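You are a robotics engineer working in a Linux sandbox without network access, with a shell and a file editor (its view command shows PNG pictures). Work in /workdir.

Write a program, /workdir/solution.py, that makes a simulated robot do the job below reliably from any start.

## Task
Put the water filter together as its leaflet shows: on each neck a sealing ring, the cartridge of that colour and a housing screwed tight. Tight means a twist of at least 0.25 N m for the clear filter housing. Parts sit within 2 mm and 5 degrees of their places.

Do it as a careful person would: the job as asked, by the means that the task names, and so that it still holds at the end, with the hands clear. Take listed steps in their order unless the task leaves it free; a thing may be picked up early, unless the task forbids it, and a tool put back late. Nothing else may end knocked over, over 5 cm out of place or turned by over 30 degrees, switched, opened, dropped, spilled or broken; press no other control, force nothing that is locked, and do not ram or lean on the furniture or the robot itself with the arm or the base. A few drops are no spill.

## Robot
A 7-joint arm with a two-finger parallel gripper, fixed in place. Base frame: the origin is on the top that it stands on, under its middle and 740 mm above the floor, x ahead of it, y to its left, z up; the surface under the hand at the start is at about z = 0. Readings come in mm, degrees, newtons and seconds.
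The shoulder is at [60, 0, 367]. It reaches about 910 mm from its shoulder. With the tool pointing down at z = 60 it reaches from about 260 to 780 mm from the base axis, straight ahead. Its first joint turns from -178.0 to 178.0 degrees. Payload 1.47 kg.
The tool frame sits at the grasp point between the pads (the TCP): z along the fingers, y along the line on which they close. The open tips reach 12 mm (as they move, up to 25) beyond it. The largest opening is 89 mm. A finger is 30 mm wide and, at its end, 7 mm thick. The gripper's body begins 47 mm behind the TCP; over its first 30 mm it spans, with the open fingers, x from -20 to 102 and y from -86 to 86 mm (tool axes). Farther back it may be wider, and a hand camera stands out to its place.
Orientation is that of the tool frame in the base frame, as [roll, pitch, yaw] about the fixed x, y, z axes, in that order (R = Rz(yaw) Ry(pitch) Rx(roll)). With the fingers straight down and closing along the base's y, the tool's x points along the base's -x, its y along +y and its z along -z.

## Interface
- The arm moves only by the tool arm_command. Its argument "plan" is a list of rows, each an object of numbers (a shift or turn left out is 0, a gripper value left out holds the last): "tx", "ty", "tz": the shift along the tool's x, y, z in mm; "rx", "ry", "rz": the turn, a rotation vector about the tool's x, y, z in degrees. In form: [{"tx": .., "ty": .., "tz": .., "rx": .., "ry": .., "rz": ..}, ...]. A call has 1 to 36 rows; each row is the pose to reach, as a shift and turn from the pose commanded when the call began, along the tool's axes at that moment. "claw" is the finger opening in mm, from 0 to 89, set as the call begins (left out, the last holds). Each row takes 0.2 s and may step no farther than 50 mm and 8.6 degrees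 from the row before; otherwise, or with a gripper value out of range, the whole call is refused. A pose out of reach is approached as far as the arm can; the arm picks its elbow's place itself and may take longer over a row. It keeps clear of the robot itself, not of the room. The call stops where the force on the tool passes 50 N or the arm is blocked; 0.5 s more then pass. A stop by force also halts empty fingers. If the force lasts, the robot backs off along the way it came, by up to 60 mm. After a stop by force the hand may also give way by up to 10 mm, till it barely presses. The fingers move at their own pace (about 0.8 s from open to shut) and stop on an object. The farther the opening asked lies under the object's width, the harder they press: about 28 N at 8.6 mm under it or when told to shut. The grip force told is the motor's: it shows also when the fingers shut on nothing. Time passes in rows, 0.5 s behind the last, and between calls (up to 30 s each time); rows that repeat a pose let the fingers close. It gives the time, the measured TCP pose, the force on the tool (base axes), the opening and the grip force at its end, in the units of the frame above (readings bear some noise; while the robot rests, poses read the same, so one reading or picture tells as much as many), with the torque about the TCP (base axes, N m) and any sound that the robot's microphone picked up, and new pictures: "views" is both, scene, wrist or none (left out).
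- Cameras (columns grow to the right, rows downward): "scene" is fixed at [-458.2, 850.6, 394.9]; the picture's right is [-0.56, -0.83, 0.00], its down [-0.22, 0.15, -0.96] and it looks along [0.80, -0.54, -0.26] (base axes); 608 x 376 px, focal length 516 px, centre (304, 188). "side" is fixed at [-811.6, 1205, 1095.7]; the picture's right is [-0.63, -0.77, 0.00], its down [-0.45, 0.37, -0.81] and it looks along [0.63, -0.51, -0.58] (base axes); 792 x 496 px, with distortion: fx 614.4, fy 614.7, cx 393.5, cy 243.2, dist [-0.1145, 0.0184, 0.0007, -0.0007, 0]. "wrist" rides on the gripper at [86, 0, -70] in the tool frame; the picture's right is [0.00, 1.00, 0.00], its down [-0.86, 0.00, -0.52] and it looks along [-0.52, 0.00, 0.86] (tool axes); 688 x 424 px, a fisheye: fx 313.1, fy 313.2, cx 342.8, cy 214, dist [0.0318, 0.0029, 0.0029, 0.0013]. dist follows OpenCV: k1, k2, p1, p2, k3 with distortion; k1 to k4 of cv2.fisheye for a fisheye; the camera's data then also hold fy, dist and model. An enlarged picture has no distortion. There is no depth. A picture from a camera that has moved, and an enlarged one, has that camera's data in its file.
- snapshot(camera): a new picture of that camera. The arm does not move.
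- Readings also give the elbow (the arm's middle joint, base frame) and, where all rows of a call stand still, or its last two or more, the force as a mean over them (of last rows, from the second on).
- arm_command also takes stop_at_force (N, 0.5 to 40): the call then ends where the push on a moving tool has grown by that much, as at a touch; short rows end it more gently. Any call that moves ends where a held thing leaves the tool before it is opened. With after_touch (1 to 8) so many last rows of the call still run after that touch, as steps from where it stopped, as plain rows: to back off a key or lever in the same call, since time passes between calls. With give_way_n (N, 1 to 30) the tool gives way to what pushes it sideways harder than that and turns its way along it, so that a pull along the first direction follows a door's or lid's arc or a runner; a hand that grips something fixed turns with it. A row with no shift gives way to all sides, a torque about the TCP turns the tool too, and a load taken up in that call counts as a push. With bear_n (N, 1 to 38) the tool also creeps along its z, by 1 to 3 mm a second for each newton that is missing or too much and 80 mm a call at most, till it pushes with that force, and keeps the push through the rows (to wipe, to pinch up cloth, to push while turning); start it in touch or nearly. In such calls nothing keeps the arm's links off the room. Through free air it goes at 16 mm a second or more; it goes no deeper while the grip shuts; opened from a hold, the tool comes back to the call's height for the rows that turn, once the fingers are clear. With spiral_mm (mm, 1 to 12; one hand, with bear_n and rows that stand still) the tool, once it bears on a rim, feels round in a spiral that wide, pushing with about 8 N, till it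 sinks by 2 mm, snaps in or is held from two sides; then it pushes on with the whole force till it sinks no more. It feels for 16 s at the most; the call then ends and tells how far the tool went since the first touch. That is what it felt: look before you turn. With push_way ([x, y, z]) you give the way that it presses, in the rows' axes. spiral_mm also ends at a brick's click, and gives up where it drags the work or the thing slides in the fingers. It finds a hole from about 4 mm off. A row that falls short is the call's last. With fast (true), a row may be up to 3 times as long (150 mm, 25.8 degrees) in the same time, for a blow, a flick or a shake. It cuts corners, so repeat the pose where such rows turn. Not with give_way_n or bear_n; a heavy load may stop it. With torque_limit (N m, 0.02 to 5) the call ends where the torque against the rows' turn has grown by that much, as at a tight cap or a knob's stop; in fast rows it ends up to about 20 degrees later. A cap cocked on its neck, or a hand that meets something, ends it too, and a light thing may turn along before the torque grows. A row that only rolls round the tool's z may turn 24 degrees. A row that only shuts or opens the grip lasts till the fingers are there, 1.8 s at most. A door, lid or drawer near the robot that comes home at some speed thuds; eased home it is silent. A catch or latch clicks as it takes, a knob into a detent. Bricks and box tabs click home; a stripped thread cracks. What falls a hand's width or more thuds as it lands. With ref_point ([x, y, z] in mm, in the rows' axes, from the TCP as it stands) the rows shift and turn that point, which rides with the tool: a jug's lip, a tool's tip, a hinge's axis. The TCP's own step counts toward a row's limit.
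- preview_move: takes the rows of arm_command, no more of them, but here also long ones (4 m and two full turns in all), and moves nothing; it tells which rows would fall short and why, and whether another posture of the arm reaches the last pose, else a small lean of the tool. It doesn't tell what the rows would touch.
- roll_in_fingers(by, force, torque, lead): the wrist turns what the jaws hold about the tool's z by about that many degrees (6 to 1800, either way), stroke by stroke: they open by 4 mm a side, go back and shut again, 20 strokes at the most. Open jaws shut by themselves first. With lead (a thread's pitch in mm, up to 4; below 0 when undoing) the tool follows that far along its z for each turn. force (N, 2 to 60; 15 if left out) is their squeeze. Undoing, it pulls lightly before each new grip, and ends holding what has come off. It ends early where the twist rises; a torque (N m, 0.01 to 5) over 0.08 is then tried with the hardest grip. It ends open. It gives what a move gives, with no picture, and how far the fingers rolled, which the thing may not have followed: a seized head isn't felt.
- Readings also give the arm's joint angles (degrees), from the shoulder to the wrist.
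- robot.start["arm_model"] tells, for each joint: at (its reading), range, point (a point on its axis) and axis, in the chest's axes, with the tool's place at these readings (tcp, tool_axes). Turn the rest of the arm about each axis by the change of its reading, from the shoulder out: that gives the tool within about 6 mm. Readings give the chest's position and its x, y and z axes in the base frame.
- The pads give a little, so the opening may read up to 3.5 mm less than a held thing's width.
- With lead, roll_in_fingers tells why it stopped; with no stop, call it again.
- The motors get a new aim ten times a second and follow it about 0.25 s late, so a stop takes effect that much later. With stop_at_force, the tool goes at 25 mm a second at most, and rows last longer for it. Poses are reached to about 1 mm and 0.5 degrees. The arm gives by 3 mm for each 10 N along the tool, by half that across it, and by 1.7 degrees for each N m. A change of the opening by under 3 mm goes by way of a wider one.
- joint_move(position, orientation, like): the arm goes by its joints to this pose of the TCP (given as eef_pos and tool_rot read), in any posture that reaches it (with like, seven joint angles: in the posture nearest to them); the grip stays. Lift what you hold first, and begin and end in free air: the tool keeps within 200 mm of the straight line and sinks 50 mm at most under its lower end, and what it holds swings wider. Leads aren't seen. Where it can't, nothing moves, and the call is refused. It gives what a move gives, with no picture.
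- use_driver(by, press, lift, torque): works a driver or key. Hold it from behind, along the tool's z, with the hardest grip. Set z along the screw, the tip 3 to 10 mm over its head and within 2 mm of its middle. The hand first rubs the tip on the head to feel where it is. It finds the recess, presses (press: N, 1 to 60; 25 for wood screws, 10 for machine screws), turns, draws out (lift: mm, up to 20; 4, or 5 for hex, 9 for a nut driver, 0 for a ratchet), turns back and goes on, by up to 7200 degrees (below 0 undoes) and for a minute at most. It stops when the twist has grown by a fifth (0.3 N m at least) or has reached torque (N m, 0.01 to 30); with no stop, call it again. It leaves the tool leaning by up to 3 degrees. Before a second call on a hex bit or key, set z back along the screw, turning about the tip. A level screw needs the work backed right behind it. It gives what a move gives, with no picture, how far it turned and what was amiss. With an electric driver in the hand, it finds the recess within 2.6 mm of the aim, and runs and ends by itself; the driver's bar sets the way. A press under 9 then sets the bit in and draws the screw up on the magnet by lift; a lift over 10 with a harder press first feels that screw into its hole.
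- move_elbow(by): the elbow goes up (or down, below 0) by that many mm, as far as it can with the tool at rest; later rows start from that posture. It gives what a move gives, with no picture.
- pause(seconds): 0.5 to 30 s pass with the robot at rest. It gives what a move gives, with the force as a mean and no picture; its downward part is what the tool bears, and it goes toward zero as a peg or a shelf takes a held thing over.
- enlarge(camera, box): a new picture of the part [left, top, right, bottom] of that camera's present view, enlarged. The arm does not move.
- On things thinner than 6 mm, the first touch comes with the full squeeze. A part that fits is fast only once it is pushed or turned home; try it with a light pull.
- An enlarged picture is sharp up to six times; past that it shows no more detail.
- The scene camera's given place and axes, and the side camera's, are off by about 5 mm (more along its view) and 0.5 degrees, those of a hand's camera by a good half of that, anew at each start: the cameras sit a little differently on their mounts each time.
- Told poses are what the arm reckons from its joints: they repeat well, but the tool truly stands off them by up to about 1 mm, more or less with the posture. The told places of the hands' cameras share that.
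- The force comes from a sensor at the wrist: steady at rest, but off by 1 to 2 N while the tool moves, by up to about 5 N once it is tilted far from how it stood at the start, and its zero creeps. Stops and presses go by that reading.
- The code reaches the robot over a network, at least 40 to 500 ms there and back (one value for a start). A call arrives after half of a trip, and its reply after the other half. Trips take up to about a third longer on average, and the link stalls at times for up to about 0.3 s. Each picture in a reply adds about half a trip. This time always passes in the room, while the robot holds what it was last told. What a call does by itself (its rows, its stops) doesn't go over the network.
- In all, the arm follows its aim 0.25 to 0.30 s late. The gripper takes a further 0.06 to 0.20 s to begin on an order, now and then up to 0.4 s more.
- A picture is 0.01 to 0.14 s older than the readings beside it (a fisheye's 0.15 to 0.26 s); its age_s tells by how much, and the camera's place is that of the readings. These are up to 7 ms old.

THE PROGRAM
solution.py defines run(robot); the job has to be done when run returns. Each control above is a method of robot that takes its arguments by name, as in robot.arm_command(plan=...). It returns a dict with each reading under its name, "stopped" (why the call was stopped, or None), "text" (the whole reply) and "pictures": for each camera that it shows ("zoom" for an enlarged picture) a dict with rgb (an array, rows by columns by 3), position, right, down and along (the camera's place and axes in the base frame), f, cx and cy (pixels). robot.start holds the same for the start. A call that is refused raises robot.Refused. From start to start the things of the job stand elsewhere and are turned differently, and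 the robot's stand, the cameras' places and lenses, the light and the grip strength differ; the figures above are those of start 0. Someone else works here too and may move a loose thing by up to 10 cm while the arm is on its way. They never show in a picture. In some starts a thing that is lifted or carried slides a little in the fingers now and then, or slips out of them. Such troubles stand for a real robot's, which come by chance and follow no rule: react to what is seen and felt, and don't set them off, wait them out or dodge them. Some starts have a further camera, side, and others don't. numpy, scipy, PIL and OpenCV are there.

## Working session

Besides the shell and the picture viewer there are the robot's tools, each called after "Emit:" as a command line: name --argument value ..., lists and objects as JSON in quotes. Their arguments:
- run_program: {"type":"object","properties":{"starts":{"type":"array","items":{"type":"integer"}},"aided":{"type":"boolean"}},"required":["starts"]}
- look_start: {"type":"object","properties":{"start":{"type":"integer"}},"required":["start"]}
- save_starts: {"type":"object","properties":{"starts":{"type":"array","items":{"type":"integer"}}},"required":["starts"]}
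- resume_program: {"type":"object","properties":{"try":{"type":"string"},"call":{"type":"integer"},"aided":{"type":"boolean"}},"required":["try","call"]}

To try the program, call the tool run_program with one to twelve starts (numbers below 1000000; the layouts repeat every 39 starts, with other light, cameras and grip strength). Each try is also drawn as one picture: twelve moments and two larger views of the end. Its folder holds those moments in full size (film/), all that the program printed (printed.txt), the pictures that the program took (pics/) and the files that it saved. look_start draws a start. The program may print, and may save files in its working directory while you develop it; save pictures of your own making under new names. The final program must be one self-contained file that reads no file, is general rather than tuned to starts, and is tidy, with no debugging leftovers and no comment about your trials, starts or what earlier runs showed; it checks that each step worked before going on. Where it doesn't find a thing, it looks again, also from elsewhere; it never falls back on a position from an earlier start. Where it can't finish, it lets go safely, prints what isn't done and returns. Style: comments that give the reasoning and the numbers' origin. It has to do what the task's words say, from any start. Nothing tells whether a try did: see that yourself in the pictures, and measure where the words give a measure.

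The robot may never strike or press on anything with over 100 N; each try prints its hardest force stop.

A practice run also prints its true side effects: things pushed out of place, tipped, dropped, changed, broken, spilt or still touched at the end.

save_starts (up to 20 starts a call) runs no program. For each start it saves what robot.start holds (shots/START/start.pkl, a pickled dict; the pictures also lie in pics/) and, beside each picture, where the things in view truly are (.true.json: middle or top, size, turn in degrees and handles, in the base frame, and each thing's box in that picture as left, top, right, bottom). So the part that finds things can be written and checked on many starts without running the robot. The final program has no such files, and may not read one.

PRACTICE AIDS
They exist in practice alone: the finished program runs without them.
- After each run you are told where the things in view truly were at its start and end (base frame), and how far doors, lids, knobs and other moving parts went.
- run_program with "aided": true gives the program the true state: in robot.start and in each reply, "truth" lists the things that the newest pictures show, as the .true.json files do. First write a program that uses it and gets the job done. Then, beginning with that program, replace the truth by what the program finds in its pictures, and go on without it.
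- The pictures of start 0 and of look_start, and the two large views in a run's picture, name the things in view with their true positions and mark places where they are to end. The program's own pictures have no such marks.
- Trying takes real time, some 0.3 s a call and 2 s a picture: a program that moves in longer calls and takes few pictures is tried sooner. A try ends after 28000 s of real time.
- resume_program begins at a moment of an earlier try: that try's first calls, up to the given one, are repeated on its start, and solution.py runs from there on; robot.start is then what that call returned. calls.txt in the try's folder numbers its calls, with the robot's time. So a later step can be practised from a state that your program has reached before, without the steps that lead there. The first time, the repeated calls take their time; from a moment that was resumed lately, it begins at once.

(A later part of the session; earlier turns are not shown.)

```bash
cd /workdir && cat src/8_hand.py
```

```text
# ---------------------------------------------------------------- taking up and putting down

# The hand comes and goes along its fingers, from this far back; the tips are then clear of the part.
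STAND_OFF = 50.0
# A ring squashes when gripped across, so its wall is pinched, this far from its middle.
RING_GRIP = 21.3
# The gaps asked for round a grip, in turn. The last one is for a part that is hemmed in: the hand's
# balls are drawn a little large, and the way in is guarded by force.
GRIP_MARGINS = (6.5, 2.0, -2.0)
# Of an outline that truly is where it is fitted, 0.8 and more lies on edges.
GOOD_FIT = 0.6


def grip_across(part, angle, roll, along, beyond):
    """The tool's pose for a grip across a cartridge or housing.

    The hand stands `angle` off the part's upper end and is rolled about its axis; the tips
    reach `beyond` the axis, at `along` from the part's middle.
    """
    axis = part.pose.z
    toward = UP if abs(axis[2]) < 0.7 else AXIS - part.pose.p
    side = turn(axis * roll) @ unit(toward - axis * (toward @ axis)) * (-1 if angle < 0 else 1)
    cos, sin, _ = heading(angle)
    back, x = cos * axis + sin * side, sin * axis - cos * side
    place = part.pose((0, 0, along)) + back * (tip_depth(GRIP_WIDTH[part.kind]) - beyond)
    return Pose(place, np.c_[x, np.cross(x, back), -back])


def plunge(pose, depth=STAND_OFF):
    """The path from a pose onward along its fingers."""
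    return straight(pose, pose.shifted(pose.z * depth), 10.0)


def alike(a, b):
    """Whether two poses are the same but for the errors of measuring."""
    return np.linalg.norm(a.p - b.p) < 4 and np.linalg.norm(turn_of(a.rot.T @ b.rot)) < 20


def angle_in_hand(held):
    return float(np.degrees(np.arctan2(held.pose.z[0], -held.pose.z[2])))


class Hand(Pilot):
    """Measures loose parts, takes them up, stands them upright and sets them down."""

    def __init__(self, robot):
        super().__init__(robot)
        # Poses from which a grip has failed; they are not tried again.
        self.hindered = []

    def examine(self, part):
        """Measures a part on two close-ups from different sides, and finds out which end is its upper one."""
        for _ in range(2):
            if part.kind in COLOURS and abs(part.pose.z[2]) < 0.7:
                # A lying cartridge is seen from both ends, as flat as may be, to see its bore.
                sides, leans = bearing(part.pose.z) + np.array([0, 180]), (-20, -5, 10, 25, 40)
            else:
                sides, leans = bearing(part.pose.p - AXIS) + np.array([-50, 50]), (0, 15, -15, 30, -30, 45)
            sides = sorted(sides, key=lambda side: abs(wrap(side - self.pose.yaw)))
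            views = [self.close_up(part.outline_points(), 25.0) for side in sides if self.face(part.pose.p, 210, side, leans)]
            if not views:
                raise Trouble("the camera can't get to the %s" % name_of(part.kind))
            seen, quality = measure_part(views, part, self.room.parts(part), self.room)
            shift = np.linalg.norm(seen.pose.p - part.pose.p)
            if quality < GOOD_FIT and shift < 15:
                break
            part.pose = seen.pose
            if shift < 15:
                if upside_down(views, part):
                    part.pose = Pose.along(part.pose.p, -part.pose.z)
                return
        raise Trouble("the %s is not where it was seen" % name_of(part.kind))

    def twist_change(self, pose):
        return abs(lean_and_twist(pose)[1] - lean_and_twist(self.pose)[1])

    def hand_gap(self, pose, part, over_support=5.0):
        """The hand's least gap to other things on its way into a grip; supports may come `over_support` nearer."""
        opened, shut = hand_balls(CLEAR_WIDTH[part.kind]), hand_balls(GRIP_WIDTH[part.kind])
        balls = [placed(shut, pose)] + [placed(opened, pose.shifted(-pose.z * back)) for back in (0, STAND_OFF / 2, STAND_OFF)]
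        return self.room.clearance(np.vstack(balls), but=part, over_support=over_support)

    def ring_grips(self, ring, shares, margin):
        """Grips on a ring's wall, the tips level with its underside; best where they land on both rails.

        The hand takes on one of the `shares` of the ring's tilt.
        """
        tilt, found = swing(UP, ring.pose.z), []
        for share, side, hand in itertools.product(shares if ring.tilt > 5 else [0.0], range(0, 360, 15), (-90, 90)):
            lean, outward = turn(turn_of(tilt) * share), tilt @ heading(side)
            pose = Pose(ring.end(-1) + outward * RING_GRIP + lean @ UP * tip_depth(CLEAR_WIDTH["ring"]), lean @ tool_down(side + hand))
            gap = self.hand_gap(pose, ring)
            # The pads have to be about square to the wall.
            if gap > margin and abs(outward @ pose.z) < 0.45:
                off_rails = abs(outward @ self.room.board.rot[:, 1])
                found.append((10 * max(0.0, 4 - gap) + 10 * off_rails + 0.02 * self.twist_change(pose) + cramped(pose), pose))
        return [pose for _, pose in sorted(found, key=lambda item: item[0])]

    def straight_grips(self, part):
        """Grips from above with the part's axis along the fingers, as it is needed on a neck."""
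        if part.kind == "ring":
            return self.ring_grips(part, [1.0], 0.0)
        if part.tilt > 35:
            return []
        # The pads lie on a cartridge's top 33 mm, and on a housing's tube just under its dome.
        along = part.length / 2 - (21.0 if part.kind == "housing" else 17.0)
        gaps = {roll: self.hand_gap(grip_across(part, 0, roll, along, 16.0), part) for roll in range(0, 360, 15)}
        grips = {roll: grip_across(part, 0, roll, along, 16.0) for roll, gap in gaps.items() if gap > 6.5}
        return [grips[roll] for roll in sorted(grips, key=lambda r: 0.05 * self.twist_change(grips[r]) - min(gaps[r], 20))]

    def slanted_grips(self, part, margin):
        """Grips for a part that lies, stands on its head or is far out; they keep `margin` from other things.

        Up to 70 degrees off its upper end it can be stood up at once, with the hand leaning
        that much; from the other grips it is first laid down nearer by and the right way round.
        """
        if part.kind == "ring":
            yield from self.ring_grips(part, np.linspace(0, 1, 5), margin)
            return
        choices = []
        for size, sign, roll in itertools.product((15, 25, 35, 45, 55, 65, 78, 90, 105, 120, 135, 145), (-1, 1), range(0, 360, 10)):
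            pose = grip_across(part, sign * size, roll, 0.0, 0.0)
            lean, later = angle_between(pose.z, -UP), size if size < 70 else abs(size - 90)
            # Where the middle is hemmed in or out of reach, an end will do.
            shares = (0.18, 0.0, 0.38) if size < 70 else (0.0, -0.15, -0.36, 0.36)
            if lean < 60:
                cost = max(lean, later) + 60 * abs(pose.rot[2, 1]) + 200 * (size > 70)
                choices += [(cost + 12 * rank, sign * size, roll, share) for rank, share in enumerate(shares)]
        for _, angle, roll, share in sorted(choices):
            for beyond in (14.0, 10.0, 7.0, 5.0):
                pose = grip_across(part, angle, roll, share * part.length, beyond)
                palm, radii = pose(PALM_BALLS[:, :3]), PALM_BALLS[:, 3]
                # When the part is stood up, the hand must not reach down to the table.
                stands = abs(angle) > 70 or ((palm - part.end(-1)) @ part.pose.z - radii).min() > 8
                if stands and (part_distance(palm, part) - radii).min() > 4 and self.hand_gap(pose, part, margin - 1.5) > margin:
                    yield pose
                    break

    def can_grip(self, grip):
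        return next(self.postures(grip, plunge(grip, -STAND_OFF)), None) is not None

    def take(self, part, grips):
        """Takes a part by the first grip that the arm can get to; False if there is none."""
        kind = part.kind
        self.open_to(CLEAR_WIDTH[kind])
        goals = (grip.shifted(-grip.z * STAND_OFF) for grip in grips)
        above = self.travel((goal for goal in goals if not any(alike(goal, other) for other in self.hindered)), plunge)
        if above is None:
            return False
        # One last look: the part may have been moved meanwhile. A housing seen end-on shows enough edges
        # to tell that it is still there, but too few to better the aim.
        seen, quality = fit_part([self.close_up(part.outline_points())], part, self.room.parts(part), (3, 3, 0.3, 0.3, 0.3, 1))
        if quality < GOOD_FIT / 2:
            raise Trouble("the %s is no longer where it was" % name_of(kind))
        if quality > GOOD_FIT - 0.1:
            above, part.pose = above.shifted(seen.pose.p - part.pose.p), seen.pose
        self.go(above)
        # A ring is only 4 mm high, so the tips feel for what it lies on.
        grip = above.shifted(above.z * (STAND_OFF + (1.0 if kind == "ring" else 0.0)))
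        if self.feel(grip, 3.0 if kind == "ring" else 5.0):
            if np.linalg.norm(grip.p - self.pose.p) > 4.0:
                self.hindered.append(above)
                raise Trouble("the fingers met something on the way to the %s" % name_of(kind))
            self.go(self.aim.shifted(-grip.z * 0.3))
        self.claw(0.0)
        if abs(self.opening - GRIP_WIDTH[kind]) > 4.0:
            self.hindered.append(above)
            self.claw(CLEAR_WIDTH[kind])
            raise Trouble("the fingers missed the %s" % name_of(kind))
        self.room.loose.remove(part)
        self.held = part.moved(self.pose.inverse())
        # Closing has drawn the part between the pads and laid it flat against them.
        x, y, z = self.held.pose.p
        middle = (0.0, np.sign(y) * RING_GRIP, tip_depth(GRIP_WIDTH[kind]) - 2) if kind == "ring" else (x, 0.0, z)
        self.held.pose = Pose.along(middle, self.held.pose.z * (1, 0, 1))
        # A part that is caught on a neck would take the loose base along, so it is tried with a light pull.
        if self.room.floor(part.pose.p)[0] == DECK and self.feel(self.aim.shifted(UP * 12), 8.0):
            self.go(grip)
            self.release()
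            raise Trouble("the %s is caught on the base" % name_of(kind))
        return True

    def take_slanted(self, part):
        return any(self.take(part, self.slanted_grips(part, margin)) for margin in GRIP_MARGINS)

    def make_room(self, part):
        """Moves aside the loose part that is most in the way of a grip on `part`."""
        room = self.room
        others, room.loose = [other for other in room.loose if other is not part], [part]
        grips = itertools.chain(self.straight_grips(part), *(self.slanted_grips(part, margin) for margin in GRIP_MARGINS))
        grip = next((grip for grip in grips if self.can_grip(grip)), None)
        room.loose += others
        if grip is not None:
            balls = np.vstack([placed(hand_balls(CLEAR_WIDTH[part.kind]), pose) for pose in plunge(grip, -STAND_OFF)])
            gaps = {other: (part_distance(balls[:, :3], other) - balls[:, 3]).min() for other in others}
            for other in sorted((other for other in others if gaps[other] < 15), key=gaps.get):
                self.examine(other)
                if self.take(other, self.straight_grips(other)) or self.take_slanted(other):
                    self.set_down(lambda spot: flat_distance(spot, part.pose.p) > 170)
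                    return
        raise Trouble("there is no way to grip the %s" % name_of(part.kind))

    def fetch(self, part):
        """Takes a measured part from above; one that can't be taken well so is first stood up on a free spot."""
        for _ in range(5):
            if self.take(part, self.straight_grips(part)):
                # A leaning ring may be caught by a corner of the pads only. It then reads thinner, and would turn between them.
                if self.opening > GRIP_WIDTH[part.kind] - 2.5:
                    return
                part = self.set_down()
            elif self.take_slanted(part):
                part = self.set_down()
            else:
                self.make_room(part)
            self.examine(part)
        raise Trouble("the %s won't stand upright" % name_of(part.kind))

    def measure_held(self, view):
        """Finds the held part in a close-up. It can slide along the pads and turn between them, little else."""
        tool = self.pose
        expected = self.held.moved(tool)
        best = expected, 0.0
        for slide, angle in itertools.product((0, 8, -8, 16), (0, 10, -10, 20, -20)):
            start = self.held.moved(tool @ Pose((0, 0, slide)) @ Pose(UP * 10, turn((0, angle, 0))) @ Pose(-UP * 10))
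            best = max(best, fit_part([view], start, (), (4, 0.5, 4, 1, 6, 1), tool.rot), key=lambda fit: fit[1])
            if best[1] > 0.75:
                break
        if best[1] < GOOD_FIT - 0.1:
            raise Trouble("the %s has shifted in the fingers" % name_of(self.held.kind))
        self.held = best[0].moved(tool.inverse())

    def carrying(self, middle, axis, rot):
        """The tool's pose, turned little from `rot`, that gives the held part this middle and axis."""
        rot = swing(rot @ self.held.pose.z, axis) @ rot
        return Pose(middle - rot @ self.held.pose.p, rot)

    def free_spots(self, lean):
        """Even places with room for the hand all round, in easy reach of a hand that leans so much; the nearest first."""
        room = self.room
        spots = table_points(room.board, 20.0, [0.0])
        spots[:, 2] = room.floor(spots)
        reach = np.hypot(*(spots - AXIS)[:, :2].T)
        keep = (reach > 350) & (reach < 560) & (spots[:, 2] < DECK)
        keep &= (np.abs(room.board.local(spots)[:, :2]) < TABLE_HALF - 130).all(1)
        for around in np.vstack([circle(12) * 30, circle(20) * 55]):
            keep &= (room.floor(spots + around) == spots[:, 2]) & (room.support_distance(spots + around + UP * 15) > 14)
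        gaps = np.min([room.fixture_distance(spots + UP * 40)] + [part_distance(spots + UP * 40, part) for part in room.parts()], 0)
        costs = np.linalg.norm(spots - self.pose.p, axis=1) + 5 * np.maximum(0, 110 - gaps)
        costs += 3 * np.maximum(0, 290 + WRIST * abs(heading(lean)[1]) - reach)
        picked = []
        for spot in spots[keep & (gaps > 60)][np.argsort(costs[keep & (gaps > 60)])]:
            if all(flat_distance(spot, other) > 50 for other in picked):
                picked.append(spot)
        return picked

    def hovering(self, spot, upright, rot):
        """The tool's pose, turned little from `rot`, that holds the part upright or lying, 20 mm over a spot."""
        if self.held.kind == "ring":
            # A ring falls flat by itself, so the hand need not lean.
            depth = max(tip_depth(self.opening), self.held.outline_points()[:, 2].max())
            return Pose(spot + UP * (depth + 20) - rot @ self.held.pose.p * (1, 1, 0), rot)
        height, axis = (self.held.length / 2, UP) if upright else (self.held.radius, unit(rot @ self.held.pose.z * (1, 1, 0)))
        return self.carrying(spot + UP * (height + 20), axis, rot)

    def landing_gap(self, pose):
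        """The opened hand's room 20 mm under a pose; it may come 17 mm nearer to the table than to other things."""
        return self.room.clearance(placed(hand_balls(CLEAR_WIDTH[self.held.kind]), pose.shifted(-UP * 20)), over_support=17.0)

    def can_stand_up(self, part):
        """Whether the hand could take a lying part from its upper end's side, so as to stand it up."""
        grips = (grip_across(part, angle, 0, 0.18 * part.length, 7.0) for angle in (45, -45, 55))
        return any(self.hand_gap(grip, part) > 6.5 and self.room.fixture_distance(grip(PALM_BALLS[:, :3])).min() > 60
                   and self.can_grip(grip) for grip in grips)

    def setting_poses(self, upright, allowed):
        angle = 0.0 if self.held.kind == "ring" else angle_in_hand(self.held)
        lean = angle if upright else angle - np.copysign(90, angle)
        for spot in filter(allowed, self.free_spots(lean if upright else 45)):
            poses = [self.hovering(spot, upright, tool_down(side, lean)) for side in range(0, 360, 15)]
            # The fingers had best point away from the robot, now or in the grip that is to stand the part up.
            inward = heading(bearing(AXIS - spot))
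            poses.sort(key=lambda pose: 0.005 * self.twist_change(pose) + (pose.z if upright else -pose.rot @ self.held.pose.z) @ inward)
            for pose in poses[:16]:
                if self.landing_gap(pose) > 15 and (upright or self.can_stand_up(self.held.moved(pose.shifted(-UP * 20)))):
                    yield pose

    def set_down(self, allowed=lambda spot: True):
        """Sets the held part on a free spot, upright if its grip allows, and gives it back as a loose part."""
        def work(pose):
            return [pose.shifted(-UP * 20)] + plunge(pose.shifted(-UP * 20), -STAND_OFF)

        size = 0.0 if self.held.kind == "ring" else abs(angle_in_hand(self.held))
        for upright in [True] * (size < 72) + [False] * (size > 30):
            above = self.travel(self.setting_poses(upright, allowed), work)
            if above is not None:
                middle = above(self.held.pose.p)
                self.measure_held(self.close_up(self.held.moved(self.pose).outline_points(), 20.0))
                better = self.hovering(np.r_[middle[:2], self.room.floor(middle)], upright, self.aim.rot)
                if self.landing_gap(better) > 10:
                    self.try_rows(straight(self.aim, better, 15.0), work(better))
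                return self.put_down()
        raise Trouble("there is no free spot for the %s" % name_of(self.held.kind))

    def put_down(self):
        """Lowers the held part till it touches, lets go and draws back."""
        points = self.held.moved(self.pose).outline_points()
        self.feel(self.aim.shifted(-UP * ((points[:, 2] - self.room.floor(points)).min() + 5)), 3.0)
        return self.release()

    def release(self):
        part = self.held.moved(self.pose)
        self.claw(CLEAR_WIDTH[part.kind])
        self.room.loose.append(part)
        self.withdraw()
        return part

    def withdraw(self):
        """Draws the hand back along its fingers, which must not be shut on anything.

        Where the robot's own body or a joint's end bars that, the hand rolls a little and swerves outward.
        """
        self.rejoin()
        if self.reply["grasp_force"] > 2 and self.opening > 3:
            self.claw(min(89.0, self.opening + 14))
        plain, gap = plunge(self.aim, -STAND_OFF), min(3.0, self.gap(self.aim) - 2)
        outward, escapes = heading(bearing(self.aim.p - AXIS)), []
        for swerve, roll in itertools.product((0, 8, 20, 50), (0, 20, -20, 45, -45)):
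            rolled = self.aim @ Pose(rot=turn(UP * roll))
            escapes.append(straight(self.aim, rolled, 10.0) + straight(rolled, rolled.shifted(outward * swerve - rolled.z * STAND_OFF), 10.0))
        paths = itertools.chain([plain], (path for path in escapes[1:] if all(self.gap(pose) > gap for pose in path)))
        self.follow(next(filter(self.can_follow, paths), plain))

    def let_go(self):
        """After a trouble: sets down what the hand holds, on a free spot or else right there, and draws back."""
        for way in (self.set_down, self.put_down):
            if self.held is not None:
                with suppress(Trouble, self.robot.Refused):
                    way()
                    return
        if self.room.board is not None and self.aim.p[2] < CEILING - STAND_OFF:
            with suppress(Trouble, self.robot.Refused):
                self.withdraw()
```

```bash
cd /workdir && cat src/6_measure.py && cat src/1_common.py | sed -n 1,120p
```

```text
# ---------------------------------------------------------------- measuring by edges

def hoop(radius, z, count=40, x=0.0):
    """A level circle: its points and their tangents."""
    points = circle(count)
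    return points * radius + (x, 0, z), np.cross(UP, points)


def joined(pieces):
    return tuple(np.vstack(column) for column in zip(*pieces))


def cylinder_outline(eye, radius, low, high, count=20):
    return tuple(column[0] for column in silhouette(eye[None], radius, low, high, count))


def hole_outline(eye, radius, low, high, count=36):
    """The edge of what can be seen through a round hole: near side on top, far side underneath."""
    points, tangents = hoop(radius, 0.0, count)
    near = points[:, :2] @ eye[:2] > radius ** 2
    points[:, 2] = np.where(near == (eye[2] > 0), high, low)
    return points, tangents


def part_outline(kind, eye):
    if kind == "ring":
        return joined([cylinder_outline(eye, *RING_EDGE), hole_outline(eye, *RING_HOLE)])
    if kind in COLOURS:
        return cylinder_outline(eye, *CARTRIDGE_EDGE)
    # Of the clear tube only the two sides show; its end arcs are the outline's first 40 points.
    sides = tuple(column[40:] for column in cylinder_outline(eye, *TUBE_WALL))
    pieces = [cylinder_outline(eye, *COLLAR), sides, cylinder_outline(eye, *BUTTON, 10)]
    for z, outward in zip(COLLAR_BORE[1:], (-1, 1)):
        if (eye[2] - z) * outward > 0.25 * np.hypot(*eye[:2]):
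            pieces.append(hoop(COLLAR_BORE[0], z, 30))
    return joined(pieces)


def base_outline(eye):
    """The labels' borders, and of each neck's rim the edges with something else behind them."""
    pieces = []
    for x in NECK_X:
        for along in (0, 1):
            half = LABEL_HALF[[along, 1 - along]]
            border = grid(np.linspace(-0.8, 0.8, int(half[0] * 0.6)) * half[0], (-half[1], half[1]), [0])[:, [along, 1 - along, 2]]
            pieces.append((border + (x, LABEL_Y, DECK), np.tile(np.eye(3)[along], (len(border), 1))))
        for radius, side in ((NECK_INNER, 1), (NECK_OUTER, -1)):
            points, tangents = hoop(radius, RIM, 36, x)
            keep = side * (points[:, :2] - (x, 0)) @ unit(eye[:2] - (x, 0)) > 3
            pieces.append((points[keep], tangents[keep]))
    return joined(pieces)


def hidden(eye, points, parts):
    """Which points lie behind one of the parts, seen from the eye."""
    rays = (points[:, None] + unit(eye - points)[:, None] * np.arange(2.0, 170, 5)[:, None]).reshape(-1, 3)
    behind = np.zeros(len(points), bool)
    for part in parts:
        inside = part_distance(rays, part) < 1.5
        if part.kind == "ring":
            inside &= np.hypot(*part.pose.local(rays)[:, :2].T) > RING_HOLE[0] - 1
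        behind |= inside.reshape(len(points), -1).any(1)
    return behind


def find_edges(view, points, tangents, reach):
    """The strongest edge within `reach` mm across each outline point: pixels, normals and strengths."""
    pixels, scale = view.pixels(points), view.scale(points)[:, None]
    along = unit(view.pixels(points + 0.3 * tangents) - pixels)
    normals = along[:, ::-1] * (1, -1)

    def profile(image, middles, offsets):
        line = middles[:, None] + normals[:, None] * offsets[..., None]
        return sum(view.sample(image, line + (along * scale * side)[:, None]) for side in (-0.5, 0, 0.5)) / 3

    # A change of hue counts more than one of brightness, which shadows give too.
    shares = np.linspace(-1, 1, 41)
    change = np.linalg.norm(np.gradient(profile(view.tones, pixels, shares * reach * scale), axis=1) * (1, 1, 0.35), axis=2)
    best = np.argmax(change * (1 - 0.5 * shares ** 2), axis=1)
    strength = change[np.arange(len(points)), best] / (reach * scale[:, 0] / 20)
    pixels = pixels + normals * (shares[best] * reach)[:, None] * scale
    # Logarithms draw an edge toward its dark side, so it is placed halfway between the plain colours.
    offsets = np.linspace(-4, 4, 17)
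    colours = profile(view.rgb.astype(np.float32), pixels, offsets[None])
    step = colours[:, -3:].mean(1) - colours[:, :3].mean(1)
    way = np.einsum("mkc,mc->mk", colours - colours[:, :3].mean(1, keepdims=True), step) / ((step ** 2).sum(1, keepdims=True) + 1e-6)
    shift = np.clip((0.5 - np.clip(way, 0, 1).mean(1)) * 8.5, -2.5, 2.5)
    return pixels + normals * shift[:, None], normals, strength


def fit_edges(views, outline, place, spread, blockers=(), reaches=(4.0, 2.0, 1.0)):
    """Fits the numbers that `place(numbers, view)` turns into a pose, so that the outline lies on edges.

    `spread` tells how far each number may be off 0. Each picture may also shift by some
    0.4 mm, as the arm's reckoning does. Gives the numbers and the share of the outline that fits.
    """
    count, spread = len(spread), np.r_[spread, np.full(3 * len(views), 0.4)]

    def pose_in(x, index):
        numbers = x * spread
        return place(numbers[:count], views[index]).shifted(numbers[count + 3 * index:][:3])

    def misses(x):
        return np.concatenate([((views[index].pixels(pose_in(x, index)(points)) - edges) * normals).sum(1)
                               for index, (points, edges, normals) in enumerate(marks)])

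    x = np.zeros(len(spread))
    for reach in reaches:
        marks, weights = [], []
        for index, view in enumerate(views):
            pose = pose_in(x, index)
            points, tangents = outline(pose.local(view.pose.p))
            pixels = view.pixels(pose(points))
            seen = view.shows(pixels, 8) & (view.sample(view.free, pixels) > 0.9) & ~hidden(view.pose.p, pose(points), blockers)
            points, tangents = points[seen], tangents[seen]
            edges, normals, strength = find_edges(view, pose(points), tangents @ pose.rot.T, reach)
            marks.append((points, edges, normals / view.scale(pose(points))[:, None]))
            weights.append(ramp(strength, 0.006, 0.02))
        weights = np.concatenate(weights or [[]])
        if len(weights) < 15:
            return x[:count] * spread[:count], 0.0
        # Misses beyond a quarter of the reach belong to other edges and count ever less.
        soft = reach / 4
        x = least_squares(lambda x: np.r_[weights * soft / 0.5 * np.arctan(misses(x) / soft), x], x, max_nfev=12).x
    return x[:count] * spread[:count], float((weights * (np.abs(misses(x)) < 0.6)).mean())


def nudge(numbers):
    """Three shifts and a rotation vector as a pose."""
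    return Pose(numbers[:3], turn(numbers[3:6]))


def fit_part(views, part, blockers, spread, axes=np.eye(3), reaches=(6.0, 4.0, 2.0, 1.0)):
    """The part with its pose from close-ups, and how well it fits; `spread` limits shifts and turns along `axes`."""
    def place(numbers, _=None):
        axis = turn(axes @ numbers[3:]) @ part.pose.z
        return Pose(part.pose.p + axes @ numbers[:3], swing(part.pose.z, axis) @ part.pose.rot)

    numbers, quality = fit_edges(views, lambda eye: part_outline(part.kind, eye), place, spread, blockers, reaches)
    return Part(part.kind, place(numbers)), quality


def resting(part, room):
    """The part standing or lying on the floor under it, whichever is nearer to its pose."""
    middle, axis = part.pose.p, part.pose.z
    floor = room.floor(middle)[0]
    if abs(axis[2]) > 0.7:
        return Part(part.kind, Pose.along(np.r_[middle[:2], floor + part.length / 2], UP * np.sign(axis[2])))
    return Part(part.kind, Pose.along(np.r_[middle[:2], floor + part.radius], axis * (1, 1, 0)))


def measure_part(views, part, blockers, room):
    """Fits a roughly known part from several starts, since edges side by side can be mistaken for each other."""
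    free, level = (6, 6, 6, 8, 8, 8), (6, 6, 0.7, 1, 1, 8)

    def starts():
        yield resting(part, room), level
        yield part, free
        seed = part.pose((0, 0, -43.0 if part.kind == "housing" else 0.0))
        by_colour = Part(part.kind, search_part(Evidence(views, part.kind, blur=4.0), room, part.kind, seed)[0])
        yield resting(by_colour, room), level
        yield by_colour, free
        for shift in circle(4) * 4:
            yield Part(part.kind, best[0].pose.shifted(shift)), free

    best = part, 0.0
    for start, spread in starts():
        found, _ = fit_part(views, start, blockers, spread)
        best = max(best, fit_part(views, found, blockers, free, reaches=(2.0, 1.0, 1.0)), key=lambda fit: fit[1])
        if best[1] > 0.85:
            break
    return best


def best_of_starts(fit, base):
    """Edges are only found within some 5 mm, so a fit of the base is begun from other places round about too, if need be."""
    fits = []
    for shift in np.vstack([np.zeros(3), circle(6) * 7]):
        fits.append(fit(base.shifted(shift)))
        if fits[-1][-1] > 0.85:
            break
    return max(fits, key=lambda found: found[-1])


def fit_base(views, base, blockers=()):
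    """The base's pose and how well it fits."""
    def fit(start):
        def place(numbers, _=None):
            return start @ nudge(np.r_[numbers[:3], 0, 0, numbers[3]])

        numbers, quality = fit_edges(views, base_outline, place, (4, 4, 0.05, 2), blockers, (6.0, 4.0, 2.0, 1.0))
        return place(numbers), quality

    return best_of_starts(fit, base)


def fit_mount(views, base):
    """The error of the camera's mount, the base's pose and the fit's quality, from pictures with the hand turned different ways."""
    def mount(numbers):
        return Pose(CAMERA) @ nudge(numbers) @ Pose(-CAMERA)

    def fit(start):
        def moved(numbers):
            return start @ nudge(np.r_[numbers[6:9], 0, 0, numbers[9]])

        def place(numbers, view):
            return view.tool @ mount(numbers).inverse() @ view.tool.inverse() @ moved(numbers)

        numbers, quality = fit_edges(views, base_outline, place, [3.0] * 3 + [0.4] * 3 + [5, 5, 0.5, 2], (), (7.0, 5.0, 3.0, 2.0, 1.0))
        return mount(numbers), moved(numbers), quality

    return best_of_starts(fit, base)


def bore_shade(view, part):
    """Which end of a cartridge faces the camera, and how much darker its middle is than smooth shading explains.

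    Bores measure 0.13 and more, closed ends under 0.06. None if the end is seen too flat.
    """
    eye = part.pose.local(view.pose.p)
    sign = np.sign(eye[2])
    if abs(eye[2]) - part.length / 2 < 0.3 * np.hypot(*eye[:2]):
        return None
    # The bore's chamfer, from 5 to 8 mm off the axis, is left out.
    radii = np.repeat((1.5, 3.0, 4.5, 8.5, 10.0, 11.5), 24)
    points = np.tile(circle(24), (6, 1)) * radii[:, None]
    light = view.sample(view.tones, view.pixels(part.pose(points + UP * sign * part.length / 2)))[:, 2]
    x, y = points[:, 0], points[:, 1]
    terms = np.c_[radii < 6, np.ones(len(x)), x, y, x * x, x * y, y * y]
    return sign, -np.linalg.lstsq(terms, light, rcond=None)[0][0]


def read_labels(views, base):
    """The colours of the labels in front of the three necks."""
    face = grid(np.linspace(-15, 15, 9), LABEL_Y + np.linspace(-4, 4, 3), [DECK])
    likeness = [{colour: Evidence(views, colour).share(base(face + (x, 0, 0)), 0).mean() for colour in COLOURS} for x in NECK_X]
    return max(itertools.permutations(COLOURS), key=lambda order: sum(row[colour] for row, colour in zip(likeness, order)))


def upside_down(views, part):
    """Whether a part's axis is to be turned round: a cartridge's bore is at its lower end, a ring has none."""
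    if part.kind not in COLOURS:
        return part.kind == "ring" and part.tilt > 90
    shades = filter(None, (bore_shade(view, part) for view in views))
    return sum(sign * np.clip(shade - 0.08, -0.05, 0.1) for sign, shade in shades) > 0
"""Puts a three-stage water filter together: rings, then cartridges, then housings.

Lengths are in mm and angles in degrees. The sizes below are those of the kit and of
the robot, measured on close-up pictures and by touch; all places are found by sight.
"""
import itertools
from contextlib import suppress
from functools import cached_property

import cv2
import numpy as np
from scipy.ndimage import map_coordinates
from scipy.optimize import least_squares, minimize
from scipy.spatial.transform import Rotation

UP = np.array([0.0, 0.0, 1.0])

# The green parts board. Its frame has x along it and y away from the robot.
BOARD_HALF = np.array([370.0, 150.0])
BOARD_TOP = 12.0
# Three pairs of rails, which hold the rings off the board: their x, the pairs' spacing, and one rail's box.
RAILS_X, RAILS_APART, RAIL_LOW, RAIL_HIGH = -215.0, 95.0, np.array([-34.0, 7.0, 0.0]), np.array([34.0, 11.0, 20.0])
TABLE_HALF = np.array([620.0, 395.0])

# The filter base. Its frame is under the middle neck, with x toward the tap.
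DECK = 40.0
RIM = 56.0
NECK_X = (-85.0, 0.0, 85.0)
NECK_INNER, NECK_OUTER, THREAD_RADIUS = 17.8, 20.0, 20.8
LABEL_Y, LABEL_HALF = -40.0, np.array([20.0, 7.0])
BODY_LOW, BODY_HIGH = np.array([-132.0, -52.0]), np.array([160.0, 40.0])
TAP = np.array([[148.0, 21, 40], [148, 21, 112], [160, 21, 136], [185, 21, 144], [208, 21, 127]])
PITCH = 2.0

# The parts: outer radius and length. A part's axis points up once it is fitted.
COLOURS = ("white", "black", "orange")
SIZE = {"ring": (27.15, 4.0), "housing": (25.5, 102.0), **{c: (16.0, 80.0) for c in COLOURS}}
# Once fitted, rings and cartridges rest on the deck and housings on their rings.
SEAT = {"ring": DECK, "housing": DECK + 4.0, **{c: DECK for c in COLOURS}}
# The opening that reads in a grip, and the one for coming and going: about 5 mm to spare on each side.
# A ring's curved wall holds the flat pads apart by twice its thickness.
GRIP_WIDTH = {"ring": 11.0, "housing": 48.4, **{c: 31.6 for c in COLOURS}}
CLEAR_WIDTH = {"ring": 24.0, "housing": 62.0, **{c: 44.0 for c in COLOURS}}
# Their outlines in pictures, as radius, low end and high end; rounded edges make them a little short.
RING_EDGE, RING_HOLE = (27.15, -1.45, 1.45), (21.5, -1.45, 1.45)
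CARTRIDGE_EDGE = (15.85, -39.4, 39.4)
COLLAR, COLLAR_BORE = (26.9, -50.3, -32.5), (21.5, -50.3, -31.2)
TUBE_WALL, BUTTON = (21.5, -26.0, 37.0), (7.85, 47.75, 50.4)

# The leaflet is an A3 card leaning back on a foot.
LEAFLET_HALF, LEAFLET_RUN, LEAFLET_HEIGHT, LEAFLET_DEPTH = 210.0, 130.0, 265.0, 195.0

# The robot's first axis, the plate that it stands on, that plate's round foot and the camera mast.
AXIS = np.array([60.0, 0.0, 0.0])
PLATE_LOW, PLATE_HIGH, FOOT_RADIUS = np.array([-139.0, -131.0, 66.0]), np.array([139.0, 210.0, 101.0]), 123.0
MAST = np.array([-96.0, 178.0, 0.0])
# The arm stops itself 68 mm from its first axis; 14 mm more leave room to lean the hand.
COLUMN_RADIUS = 82.0


class Trouble(Exception):
    """A step did not work; the caller looks again and retries."""


def name_of(kind):
    return kind + " cartridge" if kind in COLOURS else kind


def unit(v):
    v = np.asarray(v, float)
    return v / (np.linalg.norm(v, axis=-1, keepdims=True) + 1e-12)


def turn(rotation_vector):
    return cv2.Rodrigues(np.radians(np.asarray(rotation_vector, float)))[0]


def turn_of(matrix):
    return Rotation.from_matrix(matrix).as_rotvec(degrees=True)


def swing(a, b):
    """The smallest rotation that takes the direction a to the direction b."""
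    normal = np.cross(a, b)
    return turn(unit(normal) * np.degrees(np.arctan2(np.linalg.norm(normal), a @ b)))


def angle_between(a, b):
    return float(np.degrees(np.arccos(np.clip(unit(a) @ unit(b), -1, 1))))


def wrap(angle):
    return (angle + 180.0) % 360.0 - 180.0


def heading(angle):
    return np.array([np.cos(np.radians(angle)), np.sin(np.radians(angle)), 0.0])


def bearing(v):
    return float(np.degrees(np.arctan2(v[1], v[0])))


def flat_distance(a, b):
    return float(np.hypot(a[0] - b[0], a[1] - b[1]))


def circle(count):
    angles = np.linspace(0, 2 * np.pi, count, endpoint=False)
    return np.c_[np.cos(angles), np.sin(angles), np.zeros(count)]


def grid(*axes):
    return np.stack(np.meshgrid(*axes, indexing="ij"), -1).reshape(-1, len(axes)).astype(float)


class Pose:
    """A place and an orientation; calling it takes local points to the outer frame."""

    def __init__(self, p=(0, 0, 0), rot=None):
```

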